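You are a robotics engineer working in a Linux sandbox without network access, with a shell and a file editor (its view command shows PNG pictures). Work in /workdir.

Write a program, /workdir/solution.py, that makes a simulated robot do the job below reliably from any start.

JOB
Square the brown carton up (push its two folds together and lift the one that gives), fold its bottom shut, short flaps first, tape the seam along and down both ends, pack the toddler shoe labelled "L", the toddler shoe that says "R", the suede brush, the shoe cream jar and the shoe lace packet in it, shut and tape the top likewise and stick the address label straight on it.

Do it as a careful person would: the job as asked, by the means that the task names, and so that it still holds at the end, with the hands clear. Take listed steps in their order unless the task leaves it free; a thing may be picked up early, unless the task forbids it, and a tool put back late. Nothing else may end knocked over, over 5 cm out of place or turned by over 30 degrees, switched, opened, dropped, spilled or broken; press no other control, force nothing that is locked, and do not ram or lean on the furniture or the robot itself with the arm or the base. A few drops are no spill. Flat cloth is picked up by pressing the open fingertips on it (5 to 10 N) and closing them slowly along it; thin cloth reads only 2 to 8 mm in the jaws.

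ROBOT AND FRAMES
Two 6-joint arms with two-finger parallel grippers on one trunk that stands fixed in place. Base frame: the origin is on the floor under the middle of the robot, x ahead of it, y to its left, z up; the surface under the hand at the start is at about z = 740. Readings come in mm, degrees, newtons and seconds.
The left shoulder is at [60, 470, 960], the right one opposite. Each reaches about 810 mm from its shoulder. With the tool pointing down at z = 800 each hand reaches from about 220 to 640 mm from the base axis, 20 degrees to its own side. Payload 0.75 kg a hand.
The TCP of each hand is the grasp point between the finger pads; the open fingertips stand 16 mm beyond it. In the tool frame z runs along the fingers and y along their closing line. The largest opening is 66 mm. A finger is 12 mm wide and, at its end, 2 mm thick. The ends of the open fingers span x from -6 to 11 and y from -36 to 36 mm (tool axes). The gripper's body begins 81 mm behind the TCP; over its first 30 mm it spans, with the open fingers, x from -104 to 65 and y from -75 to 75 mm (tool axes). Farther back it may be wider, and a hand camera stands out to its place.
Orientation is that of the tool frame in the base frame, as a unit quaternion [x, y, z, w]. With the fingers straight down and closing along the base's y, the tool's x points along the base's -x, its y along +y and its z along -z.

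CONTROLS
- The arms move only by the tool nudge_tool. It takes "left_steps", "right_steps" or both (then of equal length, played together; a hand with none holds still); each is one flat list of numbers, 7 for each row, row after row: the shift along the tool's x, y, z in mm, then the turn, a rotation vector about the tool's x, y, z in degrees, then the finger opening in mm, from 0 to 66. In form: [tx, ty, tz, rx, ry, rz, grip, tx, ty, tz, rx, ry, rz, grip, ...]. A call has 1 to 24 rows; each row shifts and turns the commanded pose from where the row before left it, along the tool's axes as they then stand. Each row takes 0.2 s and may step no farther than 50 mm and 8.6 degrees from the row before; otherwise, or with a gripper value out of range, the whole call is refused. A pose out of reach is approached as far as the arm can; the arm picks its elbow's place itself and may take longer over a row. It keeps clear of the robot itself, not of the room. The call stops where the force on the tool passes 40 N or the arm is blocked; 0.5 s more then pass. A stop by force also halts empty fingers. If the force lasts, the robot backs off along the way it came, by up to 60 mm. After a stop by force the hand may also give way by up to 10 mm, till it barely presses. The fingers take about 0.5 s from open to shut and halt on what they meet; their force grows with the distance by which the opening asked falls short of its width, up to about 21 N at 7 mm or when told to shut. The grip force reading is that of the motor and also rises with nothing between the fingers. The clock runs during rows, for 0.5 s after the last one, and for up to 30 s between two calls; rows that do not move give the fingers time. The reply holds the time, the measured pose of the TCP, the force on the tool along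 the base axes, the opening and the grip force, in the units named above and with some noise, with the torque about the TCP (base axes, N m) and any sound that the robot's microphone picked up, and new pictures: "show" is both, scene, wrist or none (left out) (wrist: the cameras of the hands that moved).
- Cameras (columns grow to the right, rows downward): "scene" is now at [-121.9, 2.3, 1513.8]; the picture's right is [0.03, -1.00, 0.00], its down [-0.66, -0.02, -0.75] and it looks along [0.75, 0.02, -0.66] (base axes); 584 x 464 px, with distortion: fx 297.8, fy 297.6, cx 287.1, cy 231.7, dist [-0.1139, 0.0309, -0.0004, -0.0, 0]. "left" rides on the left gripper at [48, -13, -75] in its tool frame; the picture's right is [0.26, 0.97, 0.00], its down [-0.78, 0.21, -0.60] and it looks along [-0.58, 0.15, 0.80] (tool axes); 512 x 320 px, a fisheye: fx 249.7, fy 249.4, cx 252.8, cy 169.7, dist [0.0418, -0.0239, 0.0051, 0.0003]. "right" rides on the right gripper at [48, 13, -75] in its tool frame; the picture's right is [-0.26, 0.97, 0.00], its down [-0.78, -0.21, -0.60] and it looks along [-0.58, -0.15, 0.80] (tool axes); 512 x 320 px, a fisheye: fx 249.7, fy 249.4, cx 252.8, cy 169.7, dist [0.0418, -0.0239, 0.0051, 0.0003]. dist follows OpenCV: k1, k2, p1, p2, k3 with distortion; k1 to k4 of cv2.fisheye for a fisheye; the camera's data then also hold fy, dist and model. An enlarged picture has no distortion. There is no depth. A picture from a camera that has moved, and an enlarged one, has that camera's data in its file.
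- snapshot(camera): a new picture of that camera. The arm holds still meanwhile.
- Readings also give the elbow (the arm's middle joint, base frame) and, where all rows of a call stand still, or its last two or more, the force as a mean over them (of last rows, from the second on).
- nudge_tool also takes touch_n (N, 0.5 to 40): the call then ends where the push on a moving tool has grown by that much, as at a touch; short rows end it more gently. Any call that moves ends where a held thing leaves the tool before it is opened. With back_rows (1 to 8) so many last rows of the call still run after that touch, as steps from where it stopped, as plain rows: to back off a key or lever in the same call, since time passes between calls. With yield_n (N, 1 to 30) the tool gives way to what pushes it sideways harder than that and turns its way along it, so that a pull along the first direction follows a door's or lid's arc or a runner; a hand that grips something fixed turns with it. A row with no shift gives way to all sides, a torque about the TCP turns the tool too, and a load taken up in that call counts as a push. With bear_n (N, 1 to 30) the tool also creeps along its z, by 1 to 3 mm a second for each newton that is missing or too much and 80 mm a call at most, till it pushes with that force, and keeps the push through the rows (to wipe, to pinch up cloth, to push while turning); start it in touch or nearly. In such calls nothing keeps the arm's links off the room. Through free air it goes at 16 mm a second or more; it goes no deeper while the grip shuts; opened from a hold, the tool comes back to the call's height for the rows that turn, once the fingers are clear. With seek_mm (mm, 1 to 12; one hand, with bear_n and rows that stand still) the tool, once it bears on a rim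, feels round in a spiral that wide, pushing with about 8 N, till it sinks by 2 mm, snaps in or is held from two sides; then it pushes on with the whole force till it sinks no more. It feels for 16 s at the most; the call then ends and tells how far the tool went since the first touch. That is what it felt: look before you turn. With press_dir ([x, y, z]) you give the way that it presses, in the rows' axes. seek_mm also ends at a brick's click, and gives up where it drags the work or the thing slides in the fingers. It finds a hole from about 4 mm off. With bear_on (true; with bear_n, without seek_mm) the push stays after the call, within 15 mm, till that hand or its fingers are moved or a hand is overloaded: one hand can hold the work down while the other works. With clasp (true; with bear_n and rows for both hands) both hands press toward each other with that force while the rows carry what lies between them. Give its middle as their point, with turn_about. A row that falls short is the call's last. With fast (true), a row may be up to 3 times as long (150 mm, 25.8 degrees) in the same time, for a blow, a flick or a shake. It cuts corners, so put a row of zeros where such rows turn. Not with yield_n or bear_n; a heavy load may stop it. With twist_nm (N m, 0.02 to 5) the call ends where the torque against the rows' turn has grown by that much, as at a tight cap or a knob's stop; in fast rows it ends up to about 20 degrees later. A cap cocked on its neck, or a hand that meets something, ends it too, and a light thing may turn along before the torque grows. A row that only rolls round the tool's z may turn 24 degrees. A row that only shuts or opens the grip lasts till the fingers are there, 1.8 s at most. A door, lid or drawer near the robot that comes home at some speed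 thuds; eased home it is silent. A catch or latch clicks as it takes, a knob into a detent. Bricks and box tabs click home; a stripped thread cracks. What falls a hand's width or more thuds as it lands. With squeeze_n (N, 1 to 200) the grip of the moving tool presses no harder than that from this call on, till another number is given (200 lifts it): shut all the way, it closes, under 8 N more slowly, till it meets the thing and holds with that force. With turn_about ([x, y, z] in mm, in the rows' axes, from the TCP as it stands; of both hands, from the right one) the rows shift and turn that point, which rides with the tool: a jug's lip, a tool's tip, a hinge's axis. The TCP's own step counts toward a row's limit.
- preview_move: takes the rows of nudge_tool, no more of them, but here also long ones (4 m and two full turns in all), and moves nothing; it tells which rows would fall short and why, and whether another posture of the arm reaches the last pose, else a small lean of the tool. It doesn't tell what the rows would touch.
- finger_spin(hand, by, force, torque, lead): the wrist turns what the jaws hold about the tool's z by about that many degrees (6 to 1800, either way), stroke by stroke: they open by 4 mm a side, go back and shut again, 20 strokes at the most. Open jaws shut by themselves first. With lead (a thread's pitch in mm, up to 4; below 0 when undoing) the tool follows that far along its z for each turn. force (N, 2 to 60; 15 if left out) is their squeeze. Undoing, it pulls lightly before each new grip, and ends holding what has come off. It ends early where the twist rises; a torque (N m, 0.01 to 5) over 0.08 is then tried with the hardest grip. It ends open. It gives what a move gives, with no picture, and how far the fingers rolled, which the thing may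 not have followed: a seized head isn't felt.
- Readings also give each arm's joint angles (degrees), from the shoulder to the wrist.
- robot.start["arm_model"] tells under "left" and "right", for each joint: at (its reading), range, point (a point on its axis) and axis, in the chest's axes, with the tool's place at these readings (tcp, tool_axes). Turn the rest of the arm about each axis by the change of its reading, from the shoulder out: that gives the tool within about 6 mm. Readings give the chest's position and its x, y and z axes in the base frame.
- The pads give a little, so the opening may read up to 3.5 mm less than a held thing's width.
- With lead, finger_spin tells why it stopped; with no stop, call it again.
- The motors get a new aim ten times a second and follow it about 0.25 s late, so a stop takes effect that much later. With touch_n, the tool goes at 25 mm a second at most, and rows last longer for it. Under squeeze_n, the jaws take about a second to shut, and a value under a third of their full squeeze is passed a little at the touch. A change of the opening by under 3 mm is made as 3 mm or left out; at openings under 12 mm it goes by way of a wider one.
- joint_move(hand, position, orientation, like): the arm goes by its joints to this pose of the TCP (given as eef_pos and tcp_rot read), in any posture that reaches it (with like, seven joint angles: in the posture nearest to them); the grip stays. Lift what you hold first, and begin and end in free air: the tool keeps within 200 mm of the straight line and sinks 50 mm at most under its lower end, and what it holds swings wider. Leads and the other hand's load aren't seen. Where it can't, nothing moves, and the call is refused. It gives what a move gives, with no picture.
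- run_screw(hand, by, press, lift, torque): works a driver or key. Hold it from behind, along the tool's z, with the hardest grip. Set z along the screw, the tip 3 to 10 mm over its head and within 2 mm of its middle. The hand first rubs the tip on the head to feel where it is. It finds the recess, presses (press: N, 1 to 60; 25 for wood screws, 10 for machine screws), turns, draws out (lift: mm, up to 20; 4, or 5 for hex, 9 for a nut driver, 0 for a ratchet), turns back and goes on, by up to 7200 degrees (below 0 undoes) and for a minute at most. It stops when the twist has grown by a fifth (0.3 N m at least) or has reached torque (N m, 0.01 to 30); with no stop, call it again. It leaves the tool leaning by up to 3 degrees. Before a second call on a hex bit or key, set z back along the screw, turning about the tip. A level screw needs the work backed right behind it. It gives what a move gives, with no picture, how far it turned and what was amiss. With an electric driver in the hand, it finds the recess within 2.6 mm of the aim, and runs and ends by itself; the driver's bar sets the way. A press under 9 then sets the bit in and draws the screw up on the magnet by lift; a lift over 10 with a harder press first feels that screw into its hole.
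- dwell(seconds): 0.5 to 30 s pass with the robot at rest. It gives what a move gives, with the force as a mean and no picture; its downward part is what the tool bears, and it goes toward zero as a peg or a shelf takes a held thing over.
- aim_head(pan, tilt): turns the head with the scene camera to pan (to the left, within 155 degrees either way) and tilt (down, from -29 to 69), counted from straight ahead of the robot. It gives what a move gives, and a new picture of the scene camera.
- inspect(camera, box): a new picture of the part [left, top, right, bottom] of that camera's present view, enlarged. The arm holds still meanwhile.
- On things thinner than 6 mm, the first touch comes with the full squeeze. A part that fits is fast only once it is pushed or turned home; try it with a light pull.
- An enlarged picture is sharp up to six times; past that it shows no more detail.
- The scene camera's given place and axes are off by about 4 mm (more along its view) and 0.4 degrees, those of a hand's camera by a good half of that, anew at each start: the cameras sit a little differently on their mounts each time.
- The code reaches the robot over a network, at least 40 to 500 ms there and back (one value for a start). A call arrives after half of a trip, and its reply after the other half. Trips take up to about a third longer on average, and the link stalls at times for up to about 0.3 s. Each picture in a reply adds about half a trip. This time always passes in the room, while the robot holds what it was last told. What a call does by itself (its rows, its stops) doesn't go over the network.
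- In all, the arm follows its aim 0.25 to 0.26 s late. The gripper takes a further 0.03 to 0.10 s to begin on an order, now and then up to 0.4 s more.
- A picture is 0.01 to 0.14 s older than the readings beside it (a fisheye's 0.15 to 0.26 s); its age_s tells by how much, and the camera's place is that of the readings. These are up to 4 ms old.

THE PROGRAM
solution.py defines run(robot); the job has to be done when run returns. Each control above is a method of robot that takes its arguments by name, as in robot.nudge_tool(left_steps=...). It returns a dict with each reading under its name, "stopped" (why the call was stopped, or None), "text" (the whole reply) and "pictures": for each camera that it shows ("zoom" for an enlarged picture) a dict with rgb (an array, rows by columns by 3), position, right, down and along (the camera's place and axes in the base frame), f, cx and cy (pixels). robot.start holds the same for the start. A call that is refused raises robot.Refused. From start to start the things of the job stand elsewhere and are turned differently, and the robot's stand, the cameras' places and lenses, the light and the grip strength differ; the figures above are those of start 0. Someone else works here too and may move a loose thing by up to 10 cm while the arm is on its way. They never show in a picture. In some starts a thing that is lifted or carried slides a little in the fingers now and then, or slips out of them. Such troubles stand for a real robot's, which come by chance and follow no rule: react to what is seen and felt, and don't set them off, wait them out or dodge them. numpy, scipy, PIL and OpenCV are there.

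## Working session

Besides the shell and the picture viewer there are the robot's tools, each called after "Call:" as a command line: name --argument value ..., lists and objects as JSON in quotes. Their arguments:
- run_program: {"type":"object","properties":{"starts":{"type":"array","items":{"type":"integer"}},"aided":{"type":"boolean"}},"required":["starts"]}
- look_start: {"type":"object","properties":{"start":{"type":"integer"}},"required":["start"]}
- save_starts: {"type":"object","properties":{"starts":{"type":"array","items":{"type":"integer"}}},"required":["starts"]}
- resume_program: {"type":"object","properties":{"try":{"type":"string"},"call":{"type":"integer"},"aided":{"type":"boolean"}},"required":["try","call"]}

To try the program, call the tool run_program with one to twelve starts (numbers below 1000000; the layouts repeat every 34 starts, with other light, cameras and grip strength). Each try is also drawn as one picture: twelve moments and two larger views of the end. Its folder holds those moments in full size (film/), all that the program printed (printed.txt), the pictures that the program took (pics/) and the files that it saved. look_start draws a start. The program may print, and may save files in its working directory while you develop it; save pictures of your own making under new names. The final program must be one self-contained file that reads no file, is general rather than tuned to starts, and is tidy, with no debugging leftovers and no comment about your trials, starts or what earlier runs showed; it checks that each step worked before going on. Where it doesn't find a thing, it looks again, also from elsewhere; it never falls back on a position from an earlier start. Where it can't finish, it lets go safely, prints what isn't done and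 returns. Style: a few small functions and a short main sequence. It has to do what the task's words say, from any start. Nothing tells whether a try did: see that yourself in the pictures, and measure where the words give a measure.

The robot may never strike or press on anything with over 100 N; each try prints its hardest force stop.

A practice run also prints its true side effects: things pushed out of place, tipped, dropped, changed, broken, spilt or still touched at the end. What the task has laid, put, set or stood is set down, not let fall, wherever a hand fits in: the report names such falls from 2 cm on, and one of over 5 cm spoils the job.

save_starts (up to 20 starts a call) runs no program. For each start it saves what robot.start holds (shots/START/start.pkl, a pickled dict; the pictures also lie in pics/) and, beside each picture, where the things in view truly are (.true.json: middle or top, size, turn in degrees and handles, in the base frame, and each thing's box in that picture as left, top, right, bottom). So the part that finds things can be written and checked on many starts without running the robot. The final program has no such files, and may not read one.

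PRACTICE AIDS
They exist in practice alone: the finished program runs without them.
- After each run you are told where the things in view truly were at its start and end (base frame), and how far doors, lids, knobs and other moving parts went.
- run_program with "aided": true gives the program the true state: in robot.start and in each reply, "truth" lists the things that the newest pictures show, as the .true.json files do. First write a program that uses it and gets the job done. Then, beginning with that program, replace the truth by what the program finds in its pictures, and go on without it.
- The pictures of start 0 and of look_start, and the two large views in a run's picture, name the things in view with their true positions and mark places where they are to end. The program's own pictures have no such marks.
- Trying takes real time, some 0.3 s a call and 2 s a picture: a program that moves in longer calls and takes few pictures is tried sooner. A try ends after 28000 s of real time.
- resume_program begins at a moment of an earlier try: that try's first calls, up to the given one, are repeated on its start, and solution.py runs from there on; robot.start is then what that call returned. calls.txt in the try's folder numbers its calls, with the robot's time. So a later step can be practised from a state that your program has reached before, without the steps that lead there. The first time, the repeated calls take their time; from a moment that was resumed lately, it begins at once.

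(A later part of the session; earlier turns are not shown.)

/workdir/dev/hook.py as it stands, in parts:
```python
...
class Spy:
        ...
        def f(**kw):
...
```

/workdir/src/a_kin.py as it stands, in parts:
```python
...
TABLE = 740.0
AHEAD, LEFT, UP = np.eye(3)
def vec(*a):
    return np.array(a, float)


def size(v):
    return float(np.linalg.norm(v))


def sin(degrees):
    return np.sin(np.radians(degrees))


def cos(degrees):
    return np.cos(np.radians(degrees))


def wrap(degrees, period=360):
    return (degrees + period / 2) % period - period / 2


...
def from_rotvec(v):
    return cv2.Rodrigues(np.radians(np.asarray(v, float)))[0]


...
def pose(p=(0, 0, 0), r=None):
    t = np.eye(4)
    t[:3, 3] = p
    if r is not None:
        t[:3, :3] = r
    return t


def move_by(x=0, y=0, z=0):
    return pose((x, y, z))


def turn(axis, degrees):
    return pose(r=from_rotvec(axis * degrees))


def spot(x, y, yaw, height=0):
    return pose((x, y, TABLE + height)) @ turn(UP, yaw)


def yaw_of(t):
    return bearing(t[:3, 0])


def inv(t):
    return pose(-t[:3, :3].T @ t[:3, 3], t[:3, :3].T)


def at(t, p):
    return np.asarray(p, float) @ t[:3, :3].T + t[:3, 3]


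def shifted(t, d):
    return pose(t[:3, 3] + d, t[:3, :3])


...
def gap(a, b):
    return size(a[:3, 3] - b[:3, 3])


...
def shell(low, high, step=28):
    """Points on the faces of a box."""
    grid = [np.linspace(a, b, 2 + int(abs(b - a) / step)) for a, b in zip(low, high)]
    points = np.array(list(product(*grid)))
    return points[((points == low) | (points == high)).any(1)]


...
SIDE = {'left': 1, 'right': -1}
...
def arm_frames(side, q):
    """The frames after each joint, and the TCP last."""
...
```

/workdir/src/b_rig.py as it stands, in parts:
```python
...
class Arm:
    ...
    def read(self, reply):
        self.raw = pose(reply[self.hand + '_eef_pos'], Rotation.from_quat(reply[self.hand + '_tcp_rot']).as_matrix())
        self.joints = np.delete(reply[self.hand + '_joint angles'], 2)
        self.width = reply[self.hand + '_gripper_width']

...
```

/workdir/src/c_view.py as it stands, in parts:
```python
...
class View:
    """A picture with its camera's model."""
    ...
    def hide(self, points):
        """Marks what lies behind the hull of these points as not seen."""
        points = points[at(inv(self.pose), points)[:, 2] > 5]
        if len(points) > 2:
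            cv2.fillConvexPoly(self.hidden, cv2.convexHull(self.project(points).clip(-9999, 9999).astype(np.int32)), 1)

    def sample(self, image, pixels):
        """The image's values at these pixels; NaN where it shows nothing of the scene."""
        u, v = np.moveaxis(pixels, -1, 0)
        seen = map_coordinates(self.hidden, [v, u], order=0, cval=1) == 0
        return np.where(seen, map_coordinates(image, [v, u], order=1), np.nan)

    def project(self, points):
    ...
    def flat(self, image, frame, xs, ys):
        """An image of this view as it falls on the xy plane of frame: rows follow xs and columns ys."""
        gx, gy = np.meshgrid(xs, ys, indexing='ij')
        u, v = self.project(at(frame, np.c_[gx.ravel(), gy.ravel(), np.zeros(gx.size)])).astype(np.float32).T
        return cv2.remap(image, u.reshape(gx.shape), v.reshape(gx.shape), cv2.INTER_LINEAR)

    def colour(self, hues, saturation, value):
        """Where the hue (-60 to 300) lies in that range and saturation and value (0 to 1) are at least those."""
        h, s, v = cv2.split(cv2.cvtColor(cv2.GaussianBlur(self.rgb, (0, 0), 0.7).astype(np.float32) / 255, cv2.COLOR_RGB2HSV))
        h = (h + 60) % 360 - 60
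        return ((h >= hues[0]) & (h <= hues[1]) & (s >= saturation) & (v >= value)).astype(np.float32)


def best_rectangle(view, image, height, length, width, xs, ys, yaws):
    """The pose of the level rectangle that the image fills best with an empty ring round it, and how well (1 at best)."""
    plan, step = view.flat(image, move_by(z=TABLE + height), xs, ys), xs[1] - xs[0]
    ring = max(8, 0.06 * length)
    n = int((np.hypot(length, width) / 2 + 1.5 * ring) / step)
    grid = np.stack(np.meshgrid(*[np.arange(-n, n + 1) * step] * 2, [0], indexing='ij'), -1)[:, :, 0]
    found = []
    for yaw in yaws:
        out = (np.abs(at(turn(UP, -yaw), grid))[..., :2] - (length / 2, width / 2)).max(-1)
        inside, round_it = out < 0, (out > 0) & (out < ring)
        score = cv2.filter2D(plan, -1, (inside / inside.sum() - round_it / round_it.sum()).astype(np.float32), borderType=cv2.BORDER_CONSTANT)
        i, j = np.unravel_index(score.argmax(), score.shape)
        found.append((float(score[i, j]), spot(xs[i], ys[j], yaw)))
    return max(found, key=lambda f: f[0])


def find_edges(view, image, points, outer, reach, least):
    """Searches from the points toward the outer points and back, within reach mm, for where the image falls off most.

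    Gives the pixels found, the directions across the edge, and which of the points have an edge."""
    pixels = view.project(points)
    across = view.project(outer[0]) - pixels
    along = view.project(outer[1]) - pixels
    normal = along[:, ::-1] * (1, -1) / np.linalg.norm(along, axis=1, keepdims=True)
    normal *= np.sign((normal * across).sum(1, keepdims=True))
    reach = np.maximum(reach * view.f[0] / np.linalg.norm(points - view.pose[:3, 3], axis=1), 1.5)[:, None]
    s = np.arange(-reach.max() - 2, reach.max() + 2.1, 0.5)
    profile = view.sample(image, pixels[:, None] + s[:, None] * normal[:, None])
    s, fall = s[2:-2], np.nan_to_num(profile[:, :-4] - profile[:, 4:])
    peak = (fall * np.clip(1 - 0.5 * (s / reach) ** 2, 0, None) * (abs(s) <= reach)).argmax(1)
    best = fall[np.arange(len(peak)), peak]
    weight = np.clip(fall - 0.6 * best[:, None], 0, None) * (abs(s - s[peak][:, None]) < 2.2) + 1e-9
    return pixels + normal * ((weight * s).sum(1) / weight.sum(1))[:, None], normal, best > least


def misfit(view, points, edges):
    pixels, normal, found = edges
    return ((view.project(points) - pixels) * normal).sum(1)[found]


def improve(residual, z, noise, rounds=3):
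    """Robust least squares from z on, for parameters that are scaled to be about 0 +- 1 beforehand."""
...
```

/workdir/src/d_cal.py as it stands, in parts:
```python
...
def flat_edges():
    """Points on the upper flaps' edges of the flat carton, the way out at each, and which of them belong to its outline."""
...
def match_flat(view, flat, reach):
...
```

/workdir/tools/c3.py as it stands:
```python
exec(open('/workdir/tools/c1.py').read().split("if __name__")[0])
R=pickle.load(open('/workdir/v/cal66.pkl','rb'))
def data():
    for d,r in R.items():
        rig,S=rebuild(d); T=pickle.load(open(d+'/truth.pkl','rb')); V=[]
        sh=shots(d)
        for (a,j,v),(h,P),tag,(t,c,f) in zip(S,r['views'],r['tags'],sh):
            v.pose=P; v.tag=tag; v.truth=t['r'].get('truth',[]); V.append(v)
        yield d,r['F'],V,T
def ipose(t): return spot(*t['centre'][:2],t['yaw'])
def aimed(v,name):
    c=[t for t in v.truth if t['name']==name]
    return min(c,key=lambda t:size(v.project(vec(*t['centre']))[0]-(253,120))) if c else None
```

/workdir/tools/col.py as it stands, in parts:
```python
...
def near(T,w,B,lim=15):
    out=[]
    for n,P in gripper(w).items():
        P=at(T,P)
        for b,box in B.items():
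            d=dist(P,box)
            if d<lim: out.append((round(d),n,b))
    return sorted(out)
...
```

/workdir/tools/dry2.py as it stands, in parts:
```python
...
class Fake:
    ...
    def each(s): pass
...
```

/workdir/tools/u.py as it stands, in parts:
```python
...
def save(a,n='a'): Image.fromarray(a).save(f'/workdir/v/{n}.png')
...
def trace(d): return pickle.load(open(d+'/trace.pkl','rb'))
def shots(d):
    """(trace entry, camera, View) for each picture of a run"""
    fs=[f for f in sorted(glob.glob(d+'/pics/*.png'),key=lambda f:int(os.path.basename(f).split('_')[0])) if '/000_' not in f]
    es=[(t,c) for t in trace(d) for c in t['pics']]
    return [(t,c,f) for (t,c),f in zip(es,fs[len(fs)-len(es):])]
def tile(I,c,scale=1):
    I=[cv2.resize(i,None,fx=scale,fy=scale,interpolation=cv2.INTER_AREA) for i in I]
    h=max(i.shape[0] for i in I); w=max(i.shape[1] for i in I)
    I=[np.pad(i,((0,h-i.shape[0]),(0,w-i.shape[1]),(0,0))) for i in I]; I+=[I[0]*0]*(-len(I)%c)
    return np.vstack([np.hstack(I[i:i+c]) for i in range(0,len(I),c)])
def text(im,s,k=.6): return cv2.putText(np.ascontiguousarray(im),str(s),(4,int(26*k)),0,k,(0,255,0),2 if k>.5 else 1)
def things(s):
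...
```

View /workdir/v/a.png

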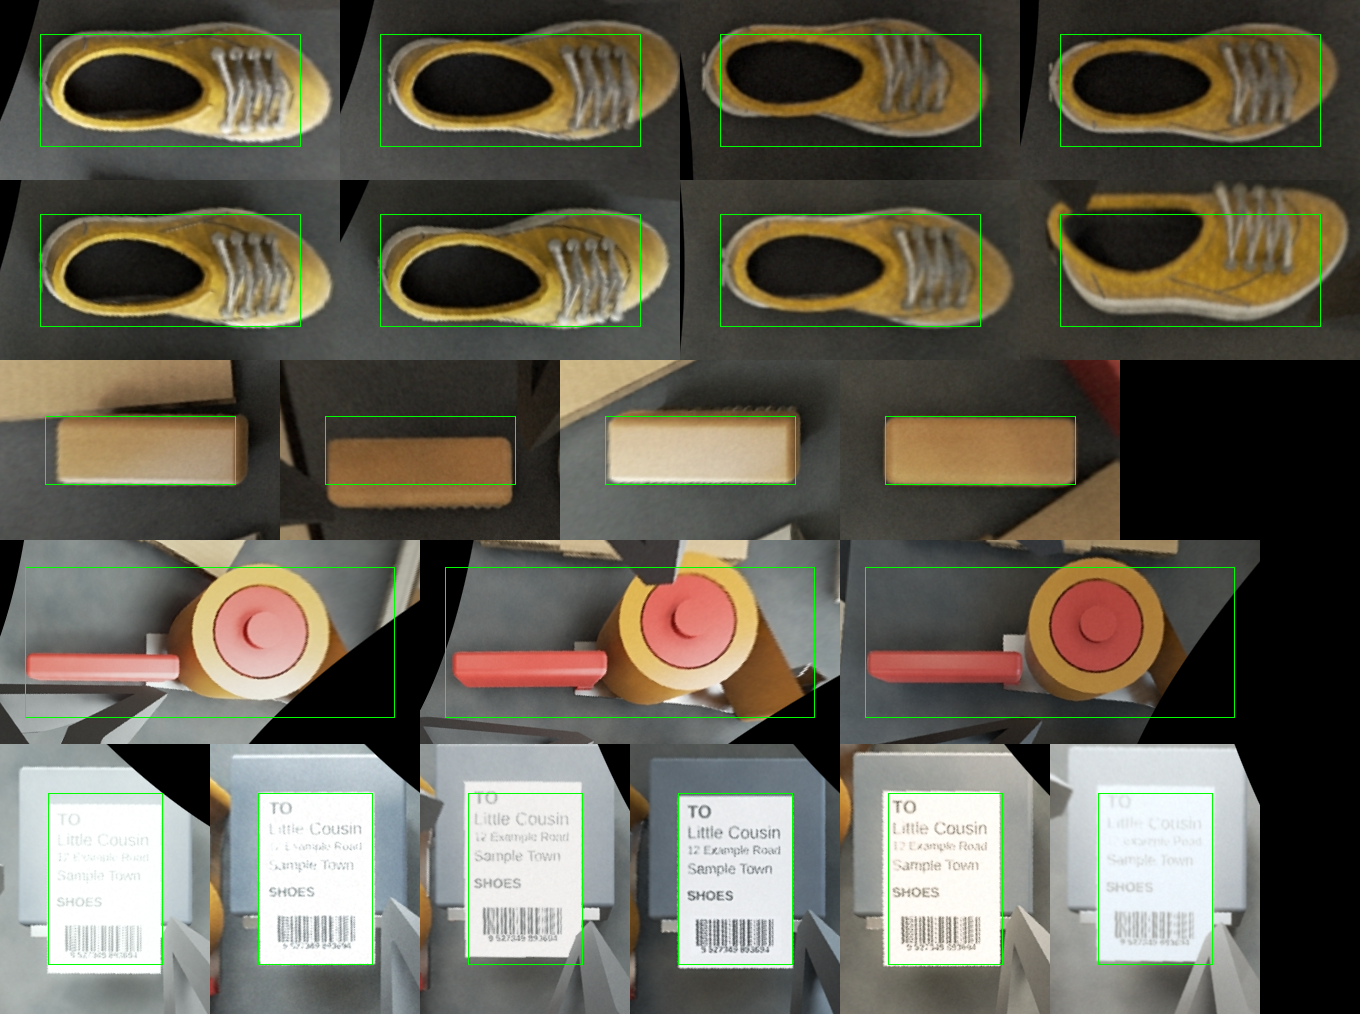

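```bash
cd /workdir && cat > src/e_things.py <<'E'


# ---------------------------------------------------------------- finding the loose things

def prism(outline, *heights):
    return np.array([(x, y, z) for x, y in outline for z in heights], float)


def circle(x, y, r):
    return [(x + r * cos(a), y + r * sin(a)) for a in range(0, 360, 15)]


def oblong(length, width, x=0, y=0):
    return list(product((x - length / 2, x + length / 2), (y - width / 2, y + width / 2)))


SOLE = [(x, s * y) for x, y in ((-65, 4), (-60, 14), (-50, 20), (-35, 22), (25, 28), (45, 24), (58, 14), (65, 4)) for s in (1, -1)]
UPPER_OF_SHOE = [(x, s * y, z) for x, y, z in ((-62, 4, 43), (-55, 12, 43), (-35, 17, 41), (10, 12, 43), (38, 12, 32), (60, 6, 20)) for s in (1, -1)]
SHAPES = {'shoe': [np.vstack([prism(SOLE, 1, 12), UPPER_OF_SHOE])],
          'brush': [np.vstack([prism(oblong(94, 33), 14, 27), prism(oblong(86, 26), 4)])],
          'jar': [prism(circle(0, 0, 26), 1, 38)],
          'packet': [prism(oblong(75, 40), 0, 22)],
          'gun': [prism(circle(36, 7.5, 55), 5, 52), prism(oblong(125, 19, -90, -15), 12, 45)],
          'label': [prism(oblong(114, 76), 75)]}


def stands_out(view, near):
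    """How much each pixel differs from the grey table round that place: 0 for the table or a shadow, 1 for a thing."""
    rgb = cv2.GaussianBlur(view.rgb, (0, 0), 0.6).astype(np.float32) + 8
    round_it = view.project(np.c_[near[:2] + shell((-130, -130, 0), (130, 130, 0), 12)[:, :2], np.full(1058, TABLE)])
    samples = np.array([view.sample(rgb[..., c], round_it) for c in range(3)]).T
    samples = samples[np.isfinite(samples[:, 0])]
    if len(samples) < 20:
        return np.zeros(rgb.shape[:2], np.float32)
    vivid = np.ptp(samples, axis=1) / samples.max(1) + samples.max(1) / 400
    ratio = rgb / np.median(samples[vivid <= np.percentile(vivid, 40)], axis=0).astype(np.float32)
    return np.tanh(1.6 * np.ptp(ratio, axis=2) + 0.7 * np.clip(ratio.mean(2) - 1.5, 0, None))


def silhouette(view, points):
    """Points along the outline that this convex body shows, with the way out and the way along at each."""
    eye, middle = view.pose[:3, 3], points.mean(0)
    rays = at(inv(pose(eye, Rotation.align_vectors([middle - eye], [UP])[0].as_matrix())), points)
    hull = points[cv2.convexHull((1000 * rays[:, :2] / rays[:, 2:]).astype(np.float32), returnPoints=False)[:, 0]]
    rows = [(a + (b - a) * s, (b - a) / size(b - a)) for a, b in zip(hull, np.roll(hull, -1, 0))
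            for n in [1 + int(size(b - a) / 7)] for s in (np.arange(n) + 0.5) / n]
    on, along = np.array(rows).transpose(1, 0, 2)
    return on, (on + 0.05 * (on - middle), on + along)


def fit_shape(view, image, shape, guess, reaches=(12, 7, 4, 3), least=0.18):
    """The pose near the guess at which the shape's outline lies on the image's edges, and the share of it that does."""
    placed = lambda z: guess @ move_by(*z[:2] * 25) @ turn(UP, z[2] * 15)
    z = np.zeros(3)
    for reach in reaches:
        outlines = [silhouette(view, at(placed(z), part)) for part in shape]
        edges = [find_edges(view, image, on, outer, reach, least) for on, outer in outlines]
        own = [at(inv(placed(z)), on) for on, _ in outlines]
        residual = lambda z: np.concatenate([misfit(view, at(placed(z), p), e) for p, e in zip(own, edges)])
        scale = view.f[0] / gap(view.pose, guess)
        z = improve(residual, z, scale * reach / 2.5, rounds=2)
    seen = sum(np.isfinite(view.sample(image, view.project(on))).sum() for on, _ in outlines)
    return placed(z), (np.abs(residual(z)) < 2.5 * scale).sum() / max(seen, 0.6 * sum(map(len, own)))
E
cat > tools/c4.py <<'E'
exec(open('/workdir/tools/c3.py').read())
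from collections import defaultdict
N={'toddler shoe':'shoe','suede brush':'brush','shoe cream jar':'jar','shoe lace packet':'packet','red tape gun':'gun','address label':'label'}
A=defaultdict(list)
for d,F,V,T in data():
    row=[]
    for v in V[1:]:
        for name,k in N.items():
            ts=[aimed(v,name)] if v.tag==name else [t for t in T if t['name']==name] if v.tag==('right' if k in('gun','label') else 'left') else []
            for t in ts:
                if t is None: continue
                G=ipose(t)@turn(UP,90*(k=='label')); im=stands_out(v,G[:3,3]) if k!='label' else cv2.GaussianBlur(v.rgb.min(2)/255,(0,0),.6)
                P,q=fit_shape(v,im,SHAPES[k],G,least=.05 if k=='label' else .18)
                A[k,v.fisheye].append((*(P-G)[:2,3],wrap(yaw_of(P)-yaw_of(G)),q,*(inv(G)@P)[:2,3]))
                if k in('brush','packet','jar','label','gun'): row.append('%s%s(%.0f,%.0f)'%(k[0],'w' if v.fisheye else 's',*(P-G)[:2,3]))
    print(d[-7:],*row)
for k in sorted(A):
    a=np.array(A[k]); print(k,len(a),'mean',a.mean(0),'sd',a.std(0),'minq %.2f'%a[:,3].min())
E
python3 tools/c4.py
```

```text
_start6 bs(0,0) js(1,3) ps(2,4) gs(1,3) ls(-1,3) bw(2,2) jw(1,4) pw(2,4) lw(-6,2) gw(1,-1)
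_start8 bs(-0,2) js(0,2) ps(-1,1) ls(-2,-0) bw(-8,3) jw(1,1) pw(-5,1) lw(1,-1)
start10 bs(3,0) js(0,2) ps(-0,2) gs(0,1) ls(-1,0) bw(0,-1) jw(0,-3) pw(0,2) lw(6,1) gw(5,3)
start12 bs(3,1) js(4,2) ps(2,1) gs(1,1) ls(-1,-0) bw(1,-1) jw(4,-1) pw(3,-2) lw(-2,-0) gw(-0,2)
start17 bs(-1,-1) js(2,2) ps(-1,2) ls(-7,0) bw(-0,-4) jw(4,-2) pw(-1,1) lw(-1,2)
start19 bs(1,-2) js(4,-1) ps(2,-1) gs(-0,-2) ls(-3,-2) bw(3,0) jw(-1,-0) pw(-3,2) lw(4,-1) gw(1,5)
start21 bs(-1,4) js(-0,5) ps(-2,4) gs(-2,4) ls(-4,3) bw(-1,1) jw(1,2) pw(-1,2) lw(0,2)
start27 bs(-0,-1) js(1,-0) ps(0,0) gs(4,-1) ls(4,-2) bw(-2,-1) jw(-0,-1) pw(-2,0) lw(3,-1) gw(3,-1)
start28 bs(2,1) js(3,2) ps(2,1) ls(-1,1) bw(-1,4) jw(-1,2) pw(1,2) lw(1,-1)
start29 bs(0,4) js(1,5) ps(1,3) ls(-4,4) bw(-2,3) jw(1,1) pw(1,0) lw(-1,2)
start31 bs(-0,0) js(1,1) ps(-0,0) gs(2,-0) ls(-0,-2) bw(3,-5) jw(2,1) pw(2,-1) lw(2,-0)
start32 bs(0,-1) js(1,0) ps(0,-0) gs(0,-1) ls(-2,-2) bw(0,-2) jw(-1,-2) pw(-2,-2) lw(2,0) gw(2,1)
('brush', False) 12 mean [ 0.6  0.5 -0.4  0.6  0.8 -0.3] sd [1.2 1.7 1.4 0.2 1.4 1.5] minq 0.00
('brush', True) 12 mean [-0.4  0.  -0.1  1.   1.2 -1.5] sd [2.9 2.8 0.5 0.  1.6 3.1] minq 0.93
('gun', False) 8 mean [0.7 0.6 1.5 0.8 0.8 0.4] sd [1.7 1.8 0.3 0.1 1.5 1.9] minq 0.62
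('gun', True) 6 mean [1.9 1.7 1.9 0.6 2.  1.3] sd [1.6 2.2 0.5 0.1 1.6 2.3] minq 0.50
('jar', False) 12 mean [1.5 2.  1.1 1.  1.  0.3] sd [1.3 1.9 5.9 0.1 2.3 2.2] minq 0.78
('jar', True) 12 mean [ 1.   0.2  1.9  1.   0.1 -0.4] sd [1.8 1.8 2.8 0.1 2.  1.8] minq 0.83
('label', False) 12 mean [-1.9  0.1 -0.3  1.  -2.2 -0.2] sd [2.4 2.  0.3 0.  2.4 1.6] minq 0.96
('label', True) 12 mean [ 0.8  0.4 -0.3  0.9  0.7  0.3] sd [2.9 1.4 0.6 0.1 3.  1.3] minq 0.61
('packet', False) 12 mean [ 0.5  1.4 -0.1  1.  -0.2 -0.1] sd [1.3 1.5 0.7 0.  1.3 2.1] minq 1.00
('packet', True) 12 mean [-0.3  0.7 -0.2  1.   0.1 -0.4] sd [2.2 1.7 0.6 0.  2.1 2. ] minq 1.00
('shoe', False) 24 mean [ 5.   2.8 -0.4  0.7  3.9  2.4] sd [2.3 1.4 2.6 0.1 3.6 2.4] minq 0.45
('shoe', True) 24 mean [ 0.3  1.5  0.4  0.7 -0.1  2.2] sd [2.7 3.6 1.5 0.1 2.7 3.2] minq 0.57
```

```bash
cd /workdir && cat > tools/c5.py <<'E'
exec(open('/workdir/tools/c3.py').read())
N={'suede brush':'brush','shoe cream jar':'jar','shoe lace packet':'packet','address label':'label'}
def torq(side,q):
    f=arm_frames(side,q)
    coms=[(at(f[1],(30,0,170)),0.8),(at(f[2],(0,0,110)),0.35),(at(f[3],(0,0,260)),0.4),(at(f[4],(0,0,40)),0.12),(at(f[5],(-10,0,85)),0.6)]
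    ax=[None,f[1][:3,1],f[2][:3,1],-side*f[3][:3,2],f[4][:3,1],-side*f[5][:3,2]]
    return np.array([0]+[sum(np.cross((c-f[i][:3,3])/1000,vec(0,0,-9.81*m))@ax[i] for c,m in coms[i-1:]) for i in range(1,6)])
P0=flat_edges()[0]; tot={}; par={}
for d,F,V,T in data():
    tr=trace(d); sh=shots(d); t=[t for t in T if t['name']=='brown carton inside'][0]; Ft=spot(*t['top'][:2],t['yaw']+90)@move_by(45)
    for h,side in SIDE.items():
        obs=[]
        for v,(t,c,f) in zip(V,sh):
            if c!=h: continue
            raw=View(dict(t['pics'][h],rgb=v.rgb)).pose; r=tr[t['n']-2]['r']; q=np.delete(r[h+'_joint angles'],2)
            prev=[x['r'] for x in tr[:t['n']-2] if 'left_eef_pos' in x['r']][-1]; dr=np.sign(q-np.delete(prev[h+'_joint angles'],2))
            if v.tag=='cal': pts=at(Ft,P0); e=match_flat(v,F,3); obs.append((v,raw,q,dr,torq(side,q),pts,e,1))
            elif v.tag in N and aimed(v,v.tag):
                k=N[v.tag]; G=ipose(aimed(v,v.tag))@turn(UP,90*(k=='label')); im=stands_out(v,G[:3,3]) if k!='label' else cv2.GaussianBlur(v.rgb.min(2)/255,(0,0),.6)
                P,_=fit_shape(v,im,SHAPES[k],G,least=.05 if k=='label' else .18); on,outer=silhouette(v,at(P,SHAPES[k][0])); e=find_edges(v,im,on,outer,2.5,.05)
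                obs.append((v,raw,q,dr,torq(side,q),at(G@inv(P),on),e,.35))
        base=np.r_[[.5]*3,[2.5]*3,[1.5]*6,[.2]*3]; home=vec(10,0,105,0,75,0); th=torq(side,home); row=[]
        for name,ext in dict(none=(0,0,0,0),flex=(1,0,0,0),dirn=(0,1,0,0),sign=(0,0,1,0),harm=(0,0,0,1)).items():
            sp=np.r_[base,ext[0]*vec(0,.2,.4,2,2,6),ext[1]*np.full(6,.4),ext[2]*np.full(6,.4),ext[3]*np.full(12,.5),.5,.5,.3]+1e-9
            def res(z):
                x=z*sp; o=[]; sh_=x[6:9]+(arm_frames(side,home)[-1]-arm_frames(side,home+x[:6])[-1])[:3,3]; D=Ft@move_by(*x[45:47])@turn(UP,x[47])@inv(Ft)
                for v,raw,q,dr,tq,pts,e,w in obs:
                    dq=x[:6]+x[15:21]*(tq-th)+x[21:27]*dr+x[27:33]*np.tanh(tq/.05)*vec(0,0,0,1,1,1)+x[33:39]*sin(q-home)+x[39:45]*(cos(q-home)-1)
                    v.pose=shifted(arm_frames(side,q+dq)[-1],sh_)@inv(arm_frames(side,q)[-1])@raw@pose(x[9:12],from_rotvec(x[12:15]))
                    o.append(w*misfit(v,at(D,pts) if w==1 else pts,e))
                return np.concatenate(o)
            z=np.zeros(48); keep=[o[0].pose for o in obs]
            for nz in (8,2,.6): z=improve(res,z,nz,2)
            e=np.sqrt(np.mean(np.minimum(res(z)**2,4))); row.append('%.2f'%e); tot.setdefault(name,[]).append(e); par.setdefault(name,[]).append(z*sp)
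            for o,k in zip(obs,keep): o[0].pose=k
        print(d[-7:],h[0],*row,end=' | ' if side>0 else '\n')
np.set_printoptions(precision=2)
for (k,v),sl in zip(tot.items(),(slice(0,6),slice(15,21),slice(21,27),slice(27,33),slice(33,45))): print(k,'%.3f'%np.mean(v),np.mean(par[k],0)[sl],np.std(par[k],0)[sl])
E
python3 tools/c5.py
```

```text
_start6 l 0.48 0.36 0.39 0.38 0.30 | _start6 r 0.43 0.29 0.37 0.43 0.34
_start8 l 0.85 0.56 0.48 0.82 0.74 | _start8 r 0.54 0.39 0.19 0.37 0.31
start10 l 0.37 0.35 0.33 0.36 0.35 | start10 r 0.61 0.61 0.53 0.60 0.57
start12 l 0.44 0.42 0.40 0.43 0.39 | start12 r 0.16 0.15 0.16 0.16 0.14
start17 l 0.46 0.39 0.36 0.44 0.36 | start17 r 0.31 0.17 0.22 0.26 0.15
start19 l 0.70 0.64 0.57 0.69 0.54 | start19 r 0.50 0.36 0.41 0.41 0.31
start21 l 0.36 0.35 0.30 0.36 0.30 | start21 r 0.38 0.20 0.21 0.28 0.26
start27 l 0.34 0.31 0.30 0.33 0.31 | start27 r 0.42 0.44 0.38 0.42 0.37
start28 l 0.41 0.33 0.31 0.39 0.26 | start28 r 0.26 0.26 0.20 0.22 0.20
start29 l 0.36 0.33 0.29 0.33 0.29 | start29 r 0.40 0.21 0.21 0.25 0.21
start31 l 0.59 0.58 0.52 0.58 0.51 | start31 r 0.37 0.32 0.32 0.34 0.30
start32 l 0.36 0.33 0.31 0.34 0.32 | start32 r 0.30 0.25 0.26 0.29 0.22
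none 0.433 [-0.03 -0.11  0.03  0.26  0.45 -0.01] [0.72 0.27 0.3  2.59 1.34 2.19]
flex 0.359 [ 0.   -0.02 -0.02  0.18 -0.22 -3.89] [0.   0.04 0.35 0.77 0.8  3.94]
dirn 0.335 [-0.04 -0.09 -0.09 -0.04 -0.04  0.01] [0.07 0.09 0.1  0.11 0.07 0.13]
sign 0.394 [ 0.    0.    0.    0.04  0.05 -0.22] [0.   0.   0.   0.14 0.16 0.24]
harm 0.336 [-0.1  -0.21  0.   -0.16 -0.01 -0.14  0.05 -0.06 -0.31 -0.09 -0.12  0.02] [0.19 0.18 0.27 0.29 0.24 0.13 0.24 0.17 0.28 0.17 0.29 0.12]
```

```bash
cd /workdir && python3 - <<'E'
p='src/c_view.py'; s=open(p).read()
a=s.index("def best_rectangle"); b=s.index("def find_edges")
s=s[:a]+'''def likely_places(view, image, shape, height, window, yaws, step=4):
    """Poses within the window (x from, to, y from, to) where the image fills the shape's plan and not a ring round it, best first."""
    far = max(np.linalg.norm(part[:, :2], axis=1).max() for part in shape)
    ring = max(3, int(far / 7 / step))
    n = int(far / step) + ring + 1
    xs, ys = (np.arange(low - n * step, high + n * step, step) for low, high in (window[:2], window[2:]))
    plan = view.flat(np.where(view.hidden, 0.15, image).astype(np.float32), move_by(z=TABLE + height), xs, ys)
    found = []
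    for yaw in yaws:
        inside = np.zeros((2 * n + 1, 2 * n + 1), np.float32)
        for part in shape:
            corners = (16 * (at(turn(UP, yaw), part)[:, 1::-1] / step + n)).astype(np.int32)
            cv2.fillConvexPoly(inside, cv2.convexHull(corners), 1, shift=4)
        round_it = cv2.dilate(inside, None, iterations=ring) - inside
        score = cv2.matchTemplate(plan, inside / inside.sum() - round_it / round_it.sum(), cv2.TM_CCORR)
        for _ in range(3):
            i, j = np.unravel_index(score.argmax(), score.shape)
            found.append((float(score[i, j]), spot(xs[i + n], ys[j + n], yaw)))
            cv2.circle(score, (int(j), int(i)), n - ring, -1, -1)
    places = []
    for score, t in sorted(found, key=lambda f: -f[0]):
        if all(gap(t, other) > far / 2 for _, other in places):
            places.append((score, t))
    return places


'''+s[b:]
open(p,'w').write(s)
p='src/e_things.py'; s=open(p).read()
s=s.replace("prism(circle(36, 7.5, 55), 5, 52), prism(oblong(125, 19, -90, -15), 12, 45)","prism(circle(37, 9, 55), 5, 52), prism(oblong(125, 19, -89.5, -17), 12, 45)")
s+='''

def likeness(view, kind, near):
    """How much each pixel looks like a part of that kind of thing, and an image whose edges are its outline."""
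    if kind == 'label':
        white = cv2.GaussianBlur(view.rgb.min(2).astype(np.float32) / 255, (0, 0), 0.6)
        return 2 * cv2.dilate(white, None), 3 * white
    apart = stands_out(view, near)
    red, teal = view.colour((-30, 17), 0.25, 0.1), view.colour((120, 220), 0.2, 0.1)
    like = {'jar': teal, 'packet': red, 'gun': apart}.get(kind, apart * (1 - red) * (1 - teal))
    return like, apart


def heel_dark(view, shoe):
    """How much darker a shoe is over its opening than at the like place toward its toe."""
    grey = view.rgb.mean(2)
    shade = lambda s: np.nanmean(np.r_[128, view.sample(grey, view.project(at(shoe, shell((s * -42, -5, 39), (s * -16, 5, 40), 4))))])
    return (shade(-1) - shade(1)) / (shade(-1) + shade(1))


def find(view, kind, window):
    """Poses of things of that kind in the window, surest first."""
    shape = SHAPES[kind]
    like, edges = likeness(view, kind, vec(np.mean(window[:2]), np.mean(window[2:]), TABLE))
    yaws = {'jar': [0], 'gun': range(-60, 61, 6), 'label': range(-60, 61, 6)}.get(kind, range(0, 180, 12))
    height = shape[0][:, 2].max() * (1 if kind == 'label' else 0.7)
    found = []
    for fill, guess in likely_places(view, like, shape, height, window, yaws)[:4]:
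        if kind == 'shoe' and heel_dark(view, guess) < 0:
            guess = guess @ turn(UP, 180)
        place, share = fit_shape(view, edges, shape, guess)
        LOG.append((kind, fill, share, heel_dark(view, place), place))
        if fill > 0.2 and share > 0.3 and (kind != 'shoe' or heel_dark(view, place) > 0.2):
            found.append((fill * share, place))
    return [place for _, place in sorted(found, key=lambda f: -f[0])]
LOG = []
'''
open(p,'w').write(s)
E
cat > tools/c6.py <<'E'
exec(open('/workdir/tools/c3.py').read())
N={'gun':'red tape gun','label':'address label','shoe':'toddler shoe','brush':'suede brush','jar':'shoe cream jar','packet':'shoe lace packet'}
from collections import defaultdict
A=defaultdict(list); I=[]
for d,F,V,T in data():
    v=V[0]; v.hide(at(F,prism(oblong(274,410,0,-85),0,14)))
    for k,name in N.items():
        LOG.clear(); t0=time.time()
        P=find(v,k,(300,700,-650,-100) if k in('gun','label') else (250,850,0,650))[:1+(k=='shoe')]
        ts=[ipose(t)@turn(UP,90*(k=='label')) for t in T if t['name']==name]
        for _,fill,share,hd,p in LOG: A[k,min(gap(p,t) for t in ts)<20].append((fill,share,hd))
        for t in ts:
            e=min(P,key=lambda p:gap(p,t)) if P else None
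            if e is None or gap(e,t)>8 or (k!='jar' and abs(wrap(yaw_of(e)-yaw_of(t),360 if k=='shoe' else 180))>7): print(d[-7:],k,'MISS' if e is None else ((e-t)[:2,3],wrap(yaw_of(e)-yaw_of(t))))
        for p in P:
            for part in SHAPES[k]: v.hide(at(p,part))
    I.append(text(v.flat(v.rgb,move_by(z=740),np.arange(1000,400,-4.),np.arange(700,-700,-4.)),d[-2:]))
np.set_printoptions(precision=2)
for k in sorted(A): a=np.array(A[k]); print(k,len(a),a.min(0),np.median(a,0),a.max(0))
save(tile(I,3))
E
python3 tools/c6.py
```

```text
_start6 label (array([47.1, -5.6]), np.float64(88.76626133797527))
_start6 shoe (array([12.6,  4.6]), np.float64(-3.9845273842765323))
_start6 shoe (array([7.6, 5.7]), np.float64(-0.8344658960522224))
_start6 brush (array([7.6, 5.3]), np.float64(0.5175035644021762))
_start6 packet (array([-18.4,   4. ]), np.float64(-94.2166827958786))Traceback (most recent call last):
  File "/workdir/tools/c6.py", line 11, in <module>
    for _,fill,share,hd,p in LOG: A[k,min(gap(p,t) for t in ts)<20].append((fill,share,hd))
                                      ~~~^^^^^^^^^^^^^^^^^^^^^^
ValueError: min() iterable argument is empty
```

View /workdir/v/a.png

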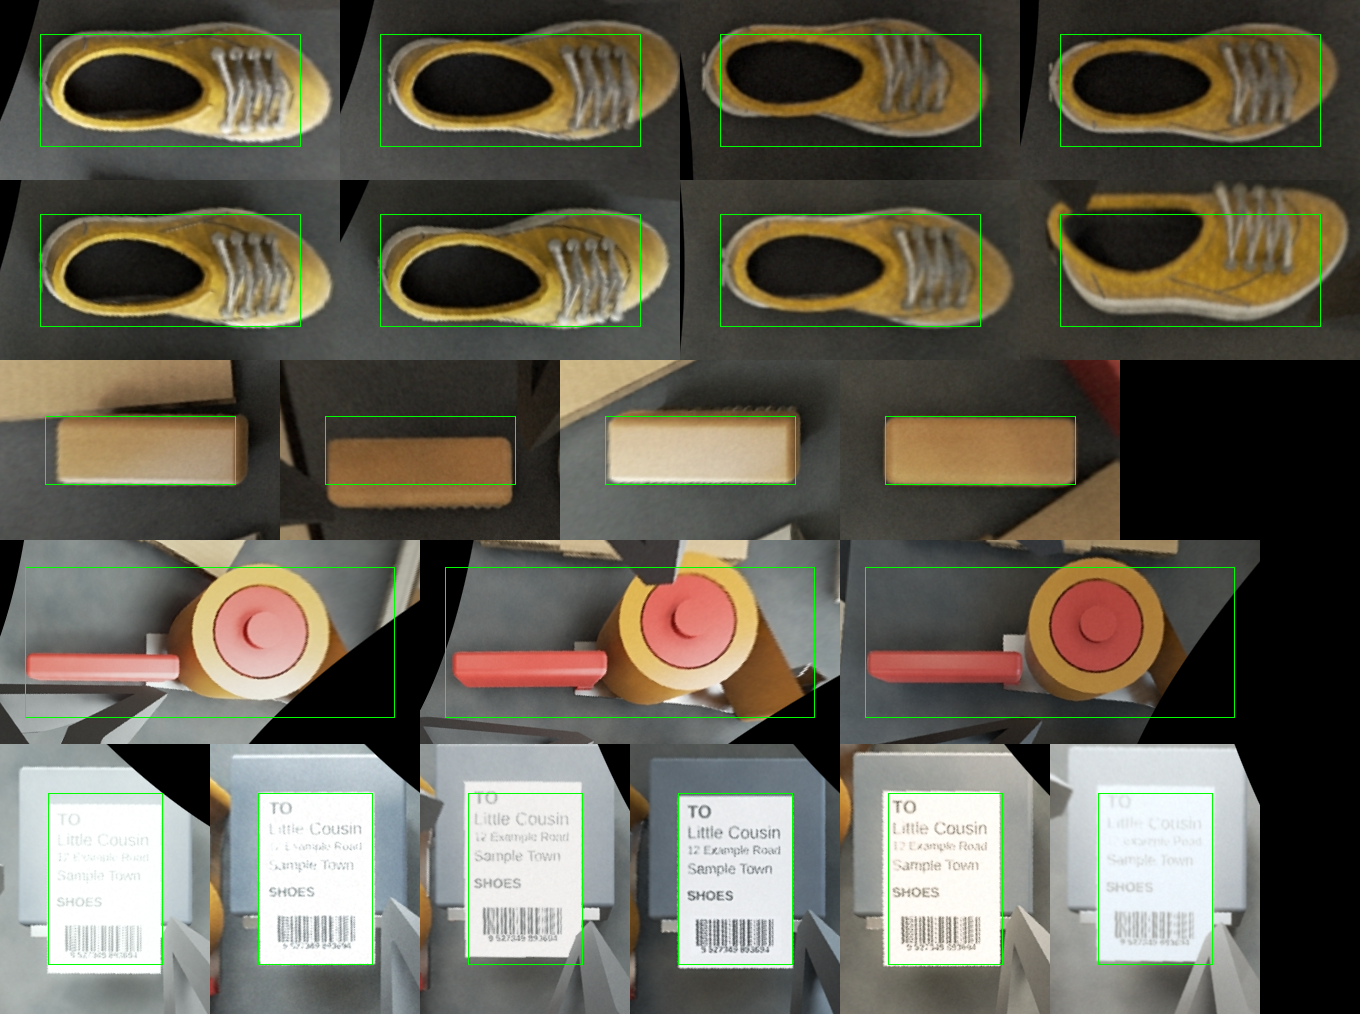

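```bash
cd /workdir && cat > tools/c6.py <<'E'
exec(open('/workdir/tools/c3.py').read())
N={'gun':'red tape gun','label':'address label','shoe':'toddler shoe','brush':'suede brush','jar':'shoe cream jar','packet':'shoe lace packet'}
from collections import defaultdict
A=defaultdict(list); I=[]; J=[]; Z=len(sys.argv)>1
for d,F,V,T in data():
    T=T+[t for v in V for t in v.truth if t['name']=='red tape gun'][:1]+[t for t in things(d.split('start')[1]).values() if t['name']=='red tape gun']
    for v in V[:4]: v.hide(at(F,prism(oblong(274,410,0,-85),0,14)))
    for k,name in N.items():
        v=V[0] if not Z else V[3] if k in('gun','label') else V[2]
        LOG.clear(); t0=time.time()
        P=find(v,k,(300,700,-650,-100) if k in('gun','label') else (250,850,0,650))[:1+(k=='shoe')]
        ts=[ipose(t)@turn(UP,90*(k=='label')) for t in T if t['name']==name][:1+(k=='shoe')]
        for _,fill,share,hd,p in LOG: A[k,bool(min(gap(p,t) for t in ts)<20)].append((fill,share,hd))
        for t in ts:
            e=min(P,key=lambda p:gap(p,t)) if P else None
            if e is None or gap(e,t)>10 or (k!='jar' and abs(wrap(yaw_of(e)-yaw_of(t),360 if k=='shoe' else 180))>7):
                print(d[-7:],k,t[:2,3],'MISS' if e is None else ((e-t)[:2,3],round(wrap(yaw_of(e)-yaw_of(t)))),[('%.2f %.2f'%l[1:3],int(gap(l[4],t))) for l in LOG])
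                u=v.project(t[:3,3]+UP*20)[0].astype(int); r=70 if Z else 28; c=lambda im:cv2.resize(cv2.getRectSubPix(im,(2*r,2*r),(float(u[0]),float(u[1]))),(140,140))
                J.append(np.vstack([c(v.rgb),c(cv2.cvtColor((likeness(v,k,t[:3,3])[0]*255).clip(0,255).astype(np.uint8),cv2.COLOR_GRAY2RGB))]))
        for p in P:
            for part in SHAPES[k]: v.hide(at(p,part))
    I.append(text(V[0].flat(V[0].rgb,move_by(z=740),np.arange(1000,400,-4.),np.arange(700,-700,-4.)),d[-2:]))
np.set_printoptions(precision=2)
for k in sorted(A): a=np.array(A[k]); print(k,len(a),a.min(0),np.median(a,0),a.max(0))
save(tile(I,3),'b'); save(tile(J,8))
E
python3 tools/c6.py z
```

```text
_start6 gun [ 443. -360.] (array([-15.3,   6.9]), 6) [('0.39 0.32', 16), ('0.30 0.06', 261), ('0.22 0.06', 232)]
_start6 label [ 557. -560.] (array([44. , -6.6]), 88) [('0.54 0.20', 16), ('0.46 0.16', 138), ('0.45 0.48', 44), ('0.40 0.00', 225)]
_start6 brush [564.  72.] (array([-250.3,  409.5]), -70) [('0.42 0.00', 594), ('0.41 0.34', 479), ('0.41 0.14', 520), ('0.38 0.00', 571)]
start10 gun [ 455. -398.] MISS [('0.46 0.30', 18), ('0.36 0.28', 327), ('0.27 0.11', 220), ('0.20 0.02', 136)]
start10 label [ 511. -550.] (array([157.1, 380.2]), -1) [('0.71 0.27', 174), ('0.59 0.29', 14), ('0.49 0.23', 397), ('0.48 0.47', 411)]
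start10 brush [623. 100.] (array([218.3, 380.6]), -63) [('0.39 0.00', 599), ('0.38 0.32', 489), ('0.37 0.42', 438), ('0.37 0.11', 531)]
start12 shoe [669. 396.] (array([-289. ,   -8.6]), 69) [('0.59 0.30', 223), ('0.57 0.58', 289), ('0.52 0.45', 7), ('0.50 0.15', 403)]
start17 gun [ 587. -212.] (array([-23.7,   3.6]), 1) [('0.53 0.43', 23), ('0.40 0.11', 184), ('0.32 0.06', 458), ('0.31 0.07', 315)]
start17 label [ 565. -377.] (array([-264.2, -185.7]), -11) [('0.81 0.08', 252), ('0.64 0.21', 18), ('0.53 0.18', 175), ('0.46 0.39', 322)]
start17 shoe [789. 499.] (array([  20.2, -300.9]), -110) [('0.61 0.30', 309), ('0.61 0.33', 32), ('0.52 0.55', 312), ('0.44 0.48', 301)]
start19 gun [ 431. -382.] MISS [('0.31 0.19', 312), ('0.30 0.23', 26), ('0.19 0.04', 258)]
start28 gun [ 474. -173.] (array([-21.1,   2.2]), 0) [('0.52 0.49', 21), ('0.34 0.09', 209), ('0.25 0.19', 475), ('0.20 0.02', 435)]
start28 label [ 524. -363.] (array([-7.7, -6.8]), -12) [('0.65 0.36', 10), ('0.59 0.16', 200), ('0.56 0.07', 256), ('0.53 0.06', 241)]
start29 shoe [586. 264.] (array([-234.6,  223.1]), -109) [('0.64 0.22', 182), ('0.55 0.48', 323), ('0.55 0.27', 10), ('0.44 0.03', 228)]
start32 gun [ 468. -286.] (array([-17.8,   1.5]), 4) [('0.50 0.30', 17), ('0.38 0.17', 215), ('0.36 0.07', 321)]
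('brush', False) 38 [ 0.34  0.   -0.6 ] [0.41 0.33 0.  ] [0.5  0.49 0.45]
('brush', True) 10 [ 0.68  0.62 -0.16] [ 0.7   0.66 -0.06] [0.79 0.87 0.11]
('gun', False) 34 [ 0.19  0.   -0.15] [0.33 0.11 0.21] [0.53 0.49 0.64]
('gun', True) 9 [0.39 0.3  0.26] [0.52 0.8  0.53] [0.61 0.86 0.58]
('jar', False) 12 [ 0.11  0.06 -0.26] [ 0.13  0.31 -0.04] [0.19 0.64 0.22]
('jar', True) 24 [ 0.27  0.67 -0.18] [ 0.64  0.93 -0.09] [ 0.84  1.   -0.03]
('label', False) 36 [ 0.29  0.   -0.36] [0.5  0.27 0.08] [0.81 0.75 0.47]
('label', True) 12 [0.54 0.2  0.1 ] [0.73 0.96 0.26] [0.92 1.   0.51]
('packet', False) 31 [ 0.14  0.1  -0.34] [ 0.44  0.31 -0.01] [0.57 0.52 0.33]
('packet', True) 17 [ 0.41  0.24 -0.31] [ 0.6   1.   -0.07] [0.75 1.   0.2 ]
('shoe', False) 25 [ 0.36  0.   -0.12] [0.48 0.25 0.  ] [0.64 0.48 0.41]
('shoe', True) 23 [0.52 0.27 0.01] [0.55 0.66 0.66] [0.58 0.81 0.78]
```

```bash
cd /workdir && python3 - <<'E'
exec(open('/workdir/tools/u.py').read())
a=np.array(Image.open('v/a.png')); b=np.array(Image.open('v/b.png')); w=max(a.shape[1],b.shape[1])
save(np.vstack([np.pad(i,((0,0),(0,w-i.shape[1]),(0,0))) for i in (a,b)]),'c')
E
```

```text
(no output)
```

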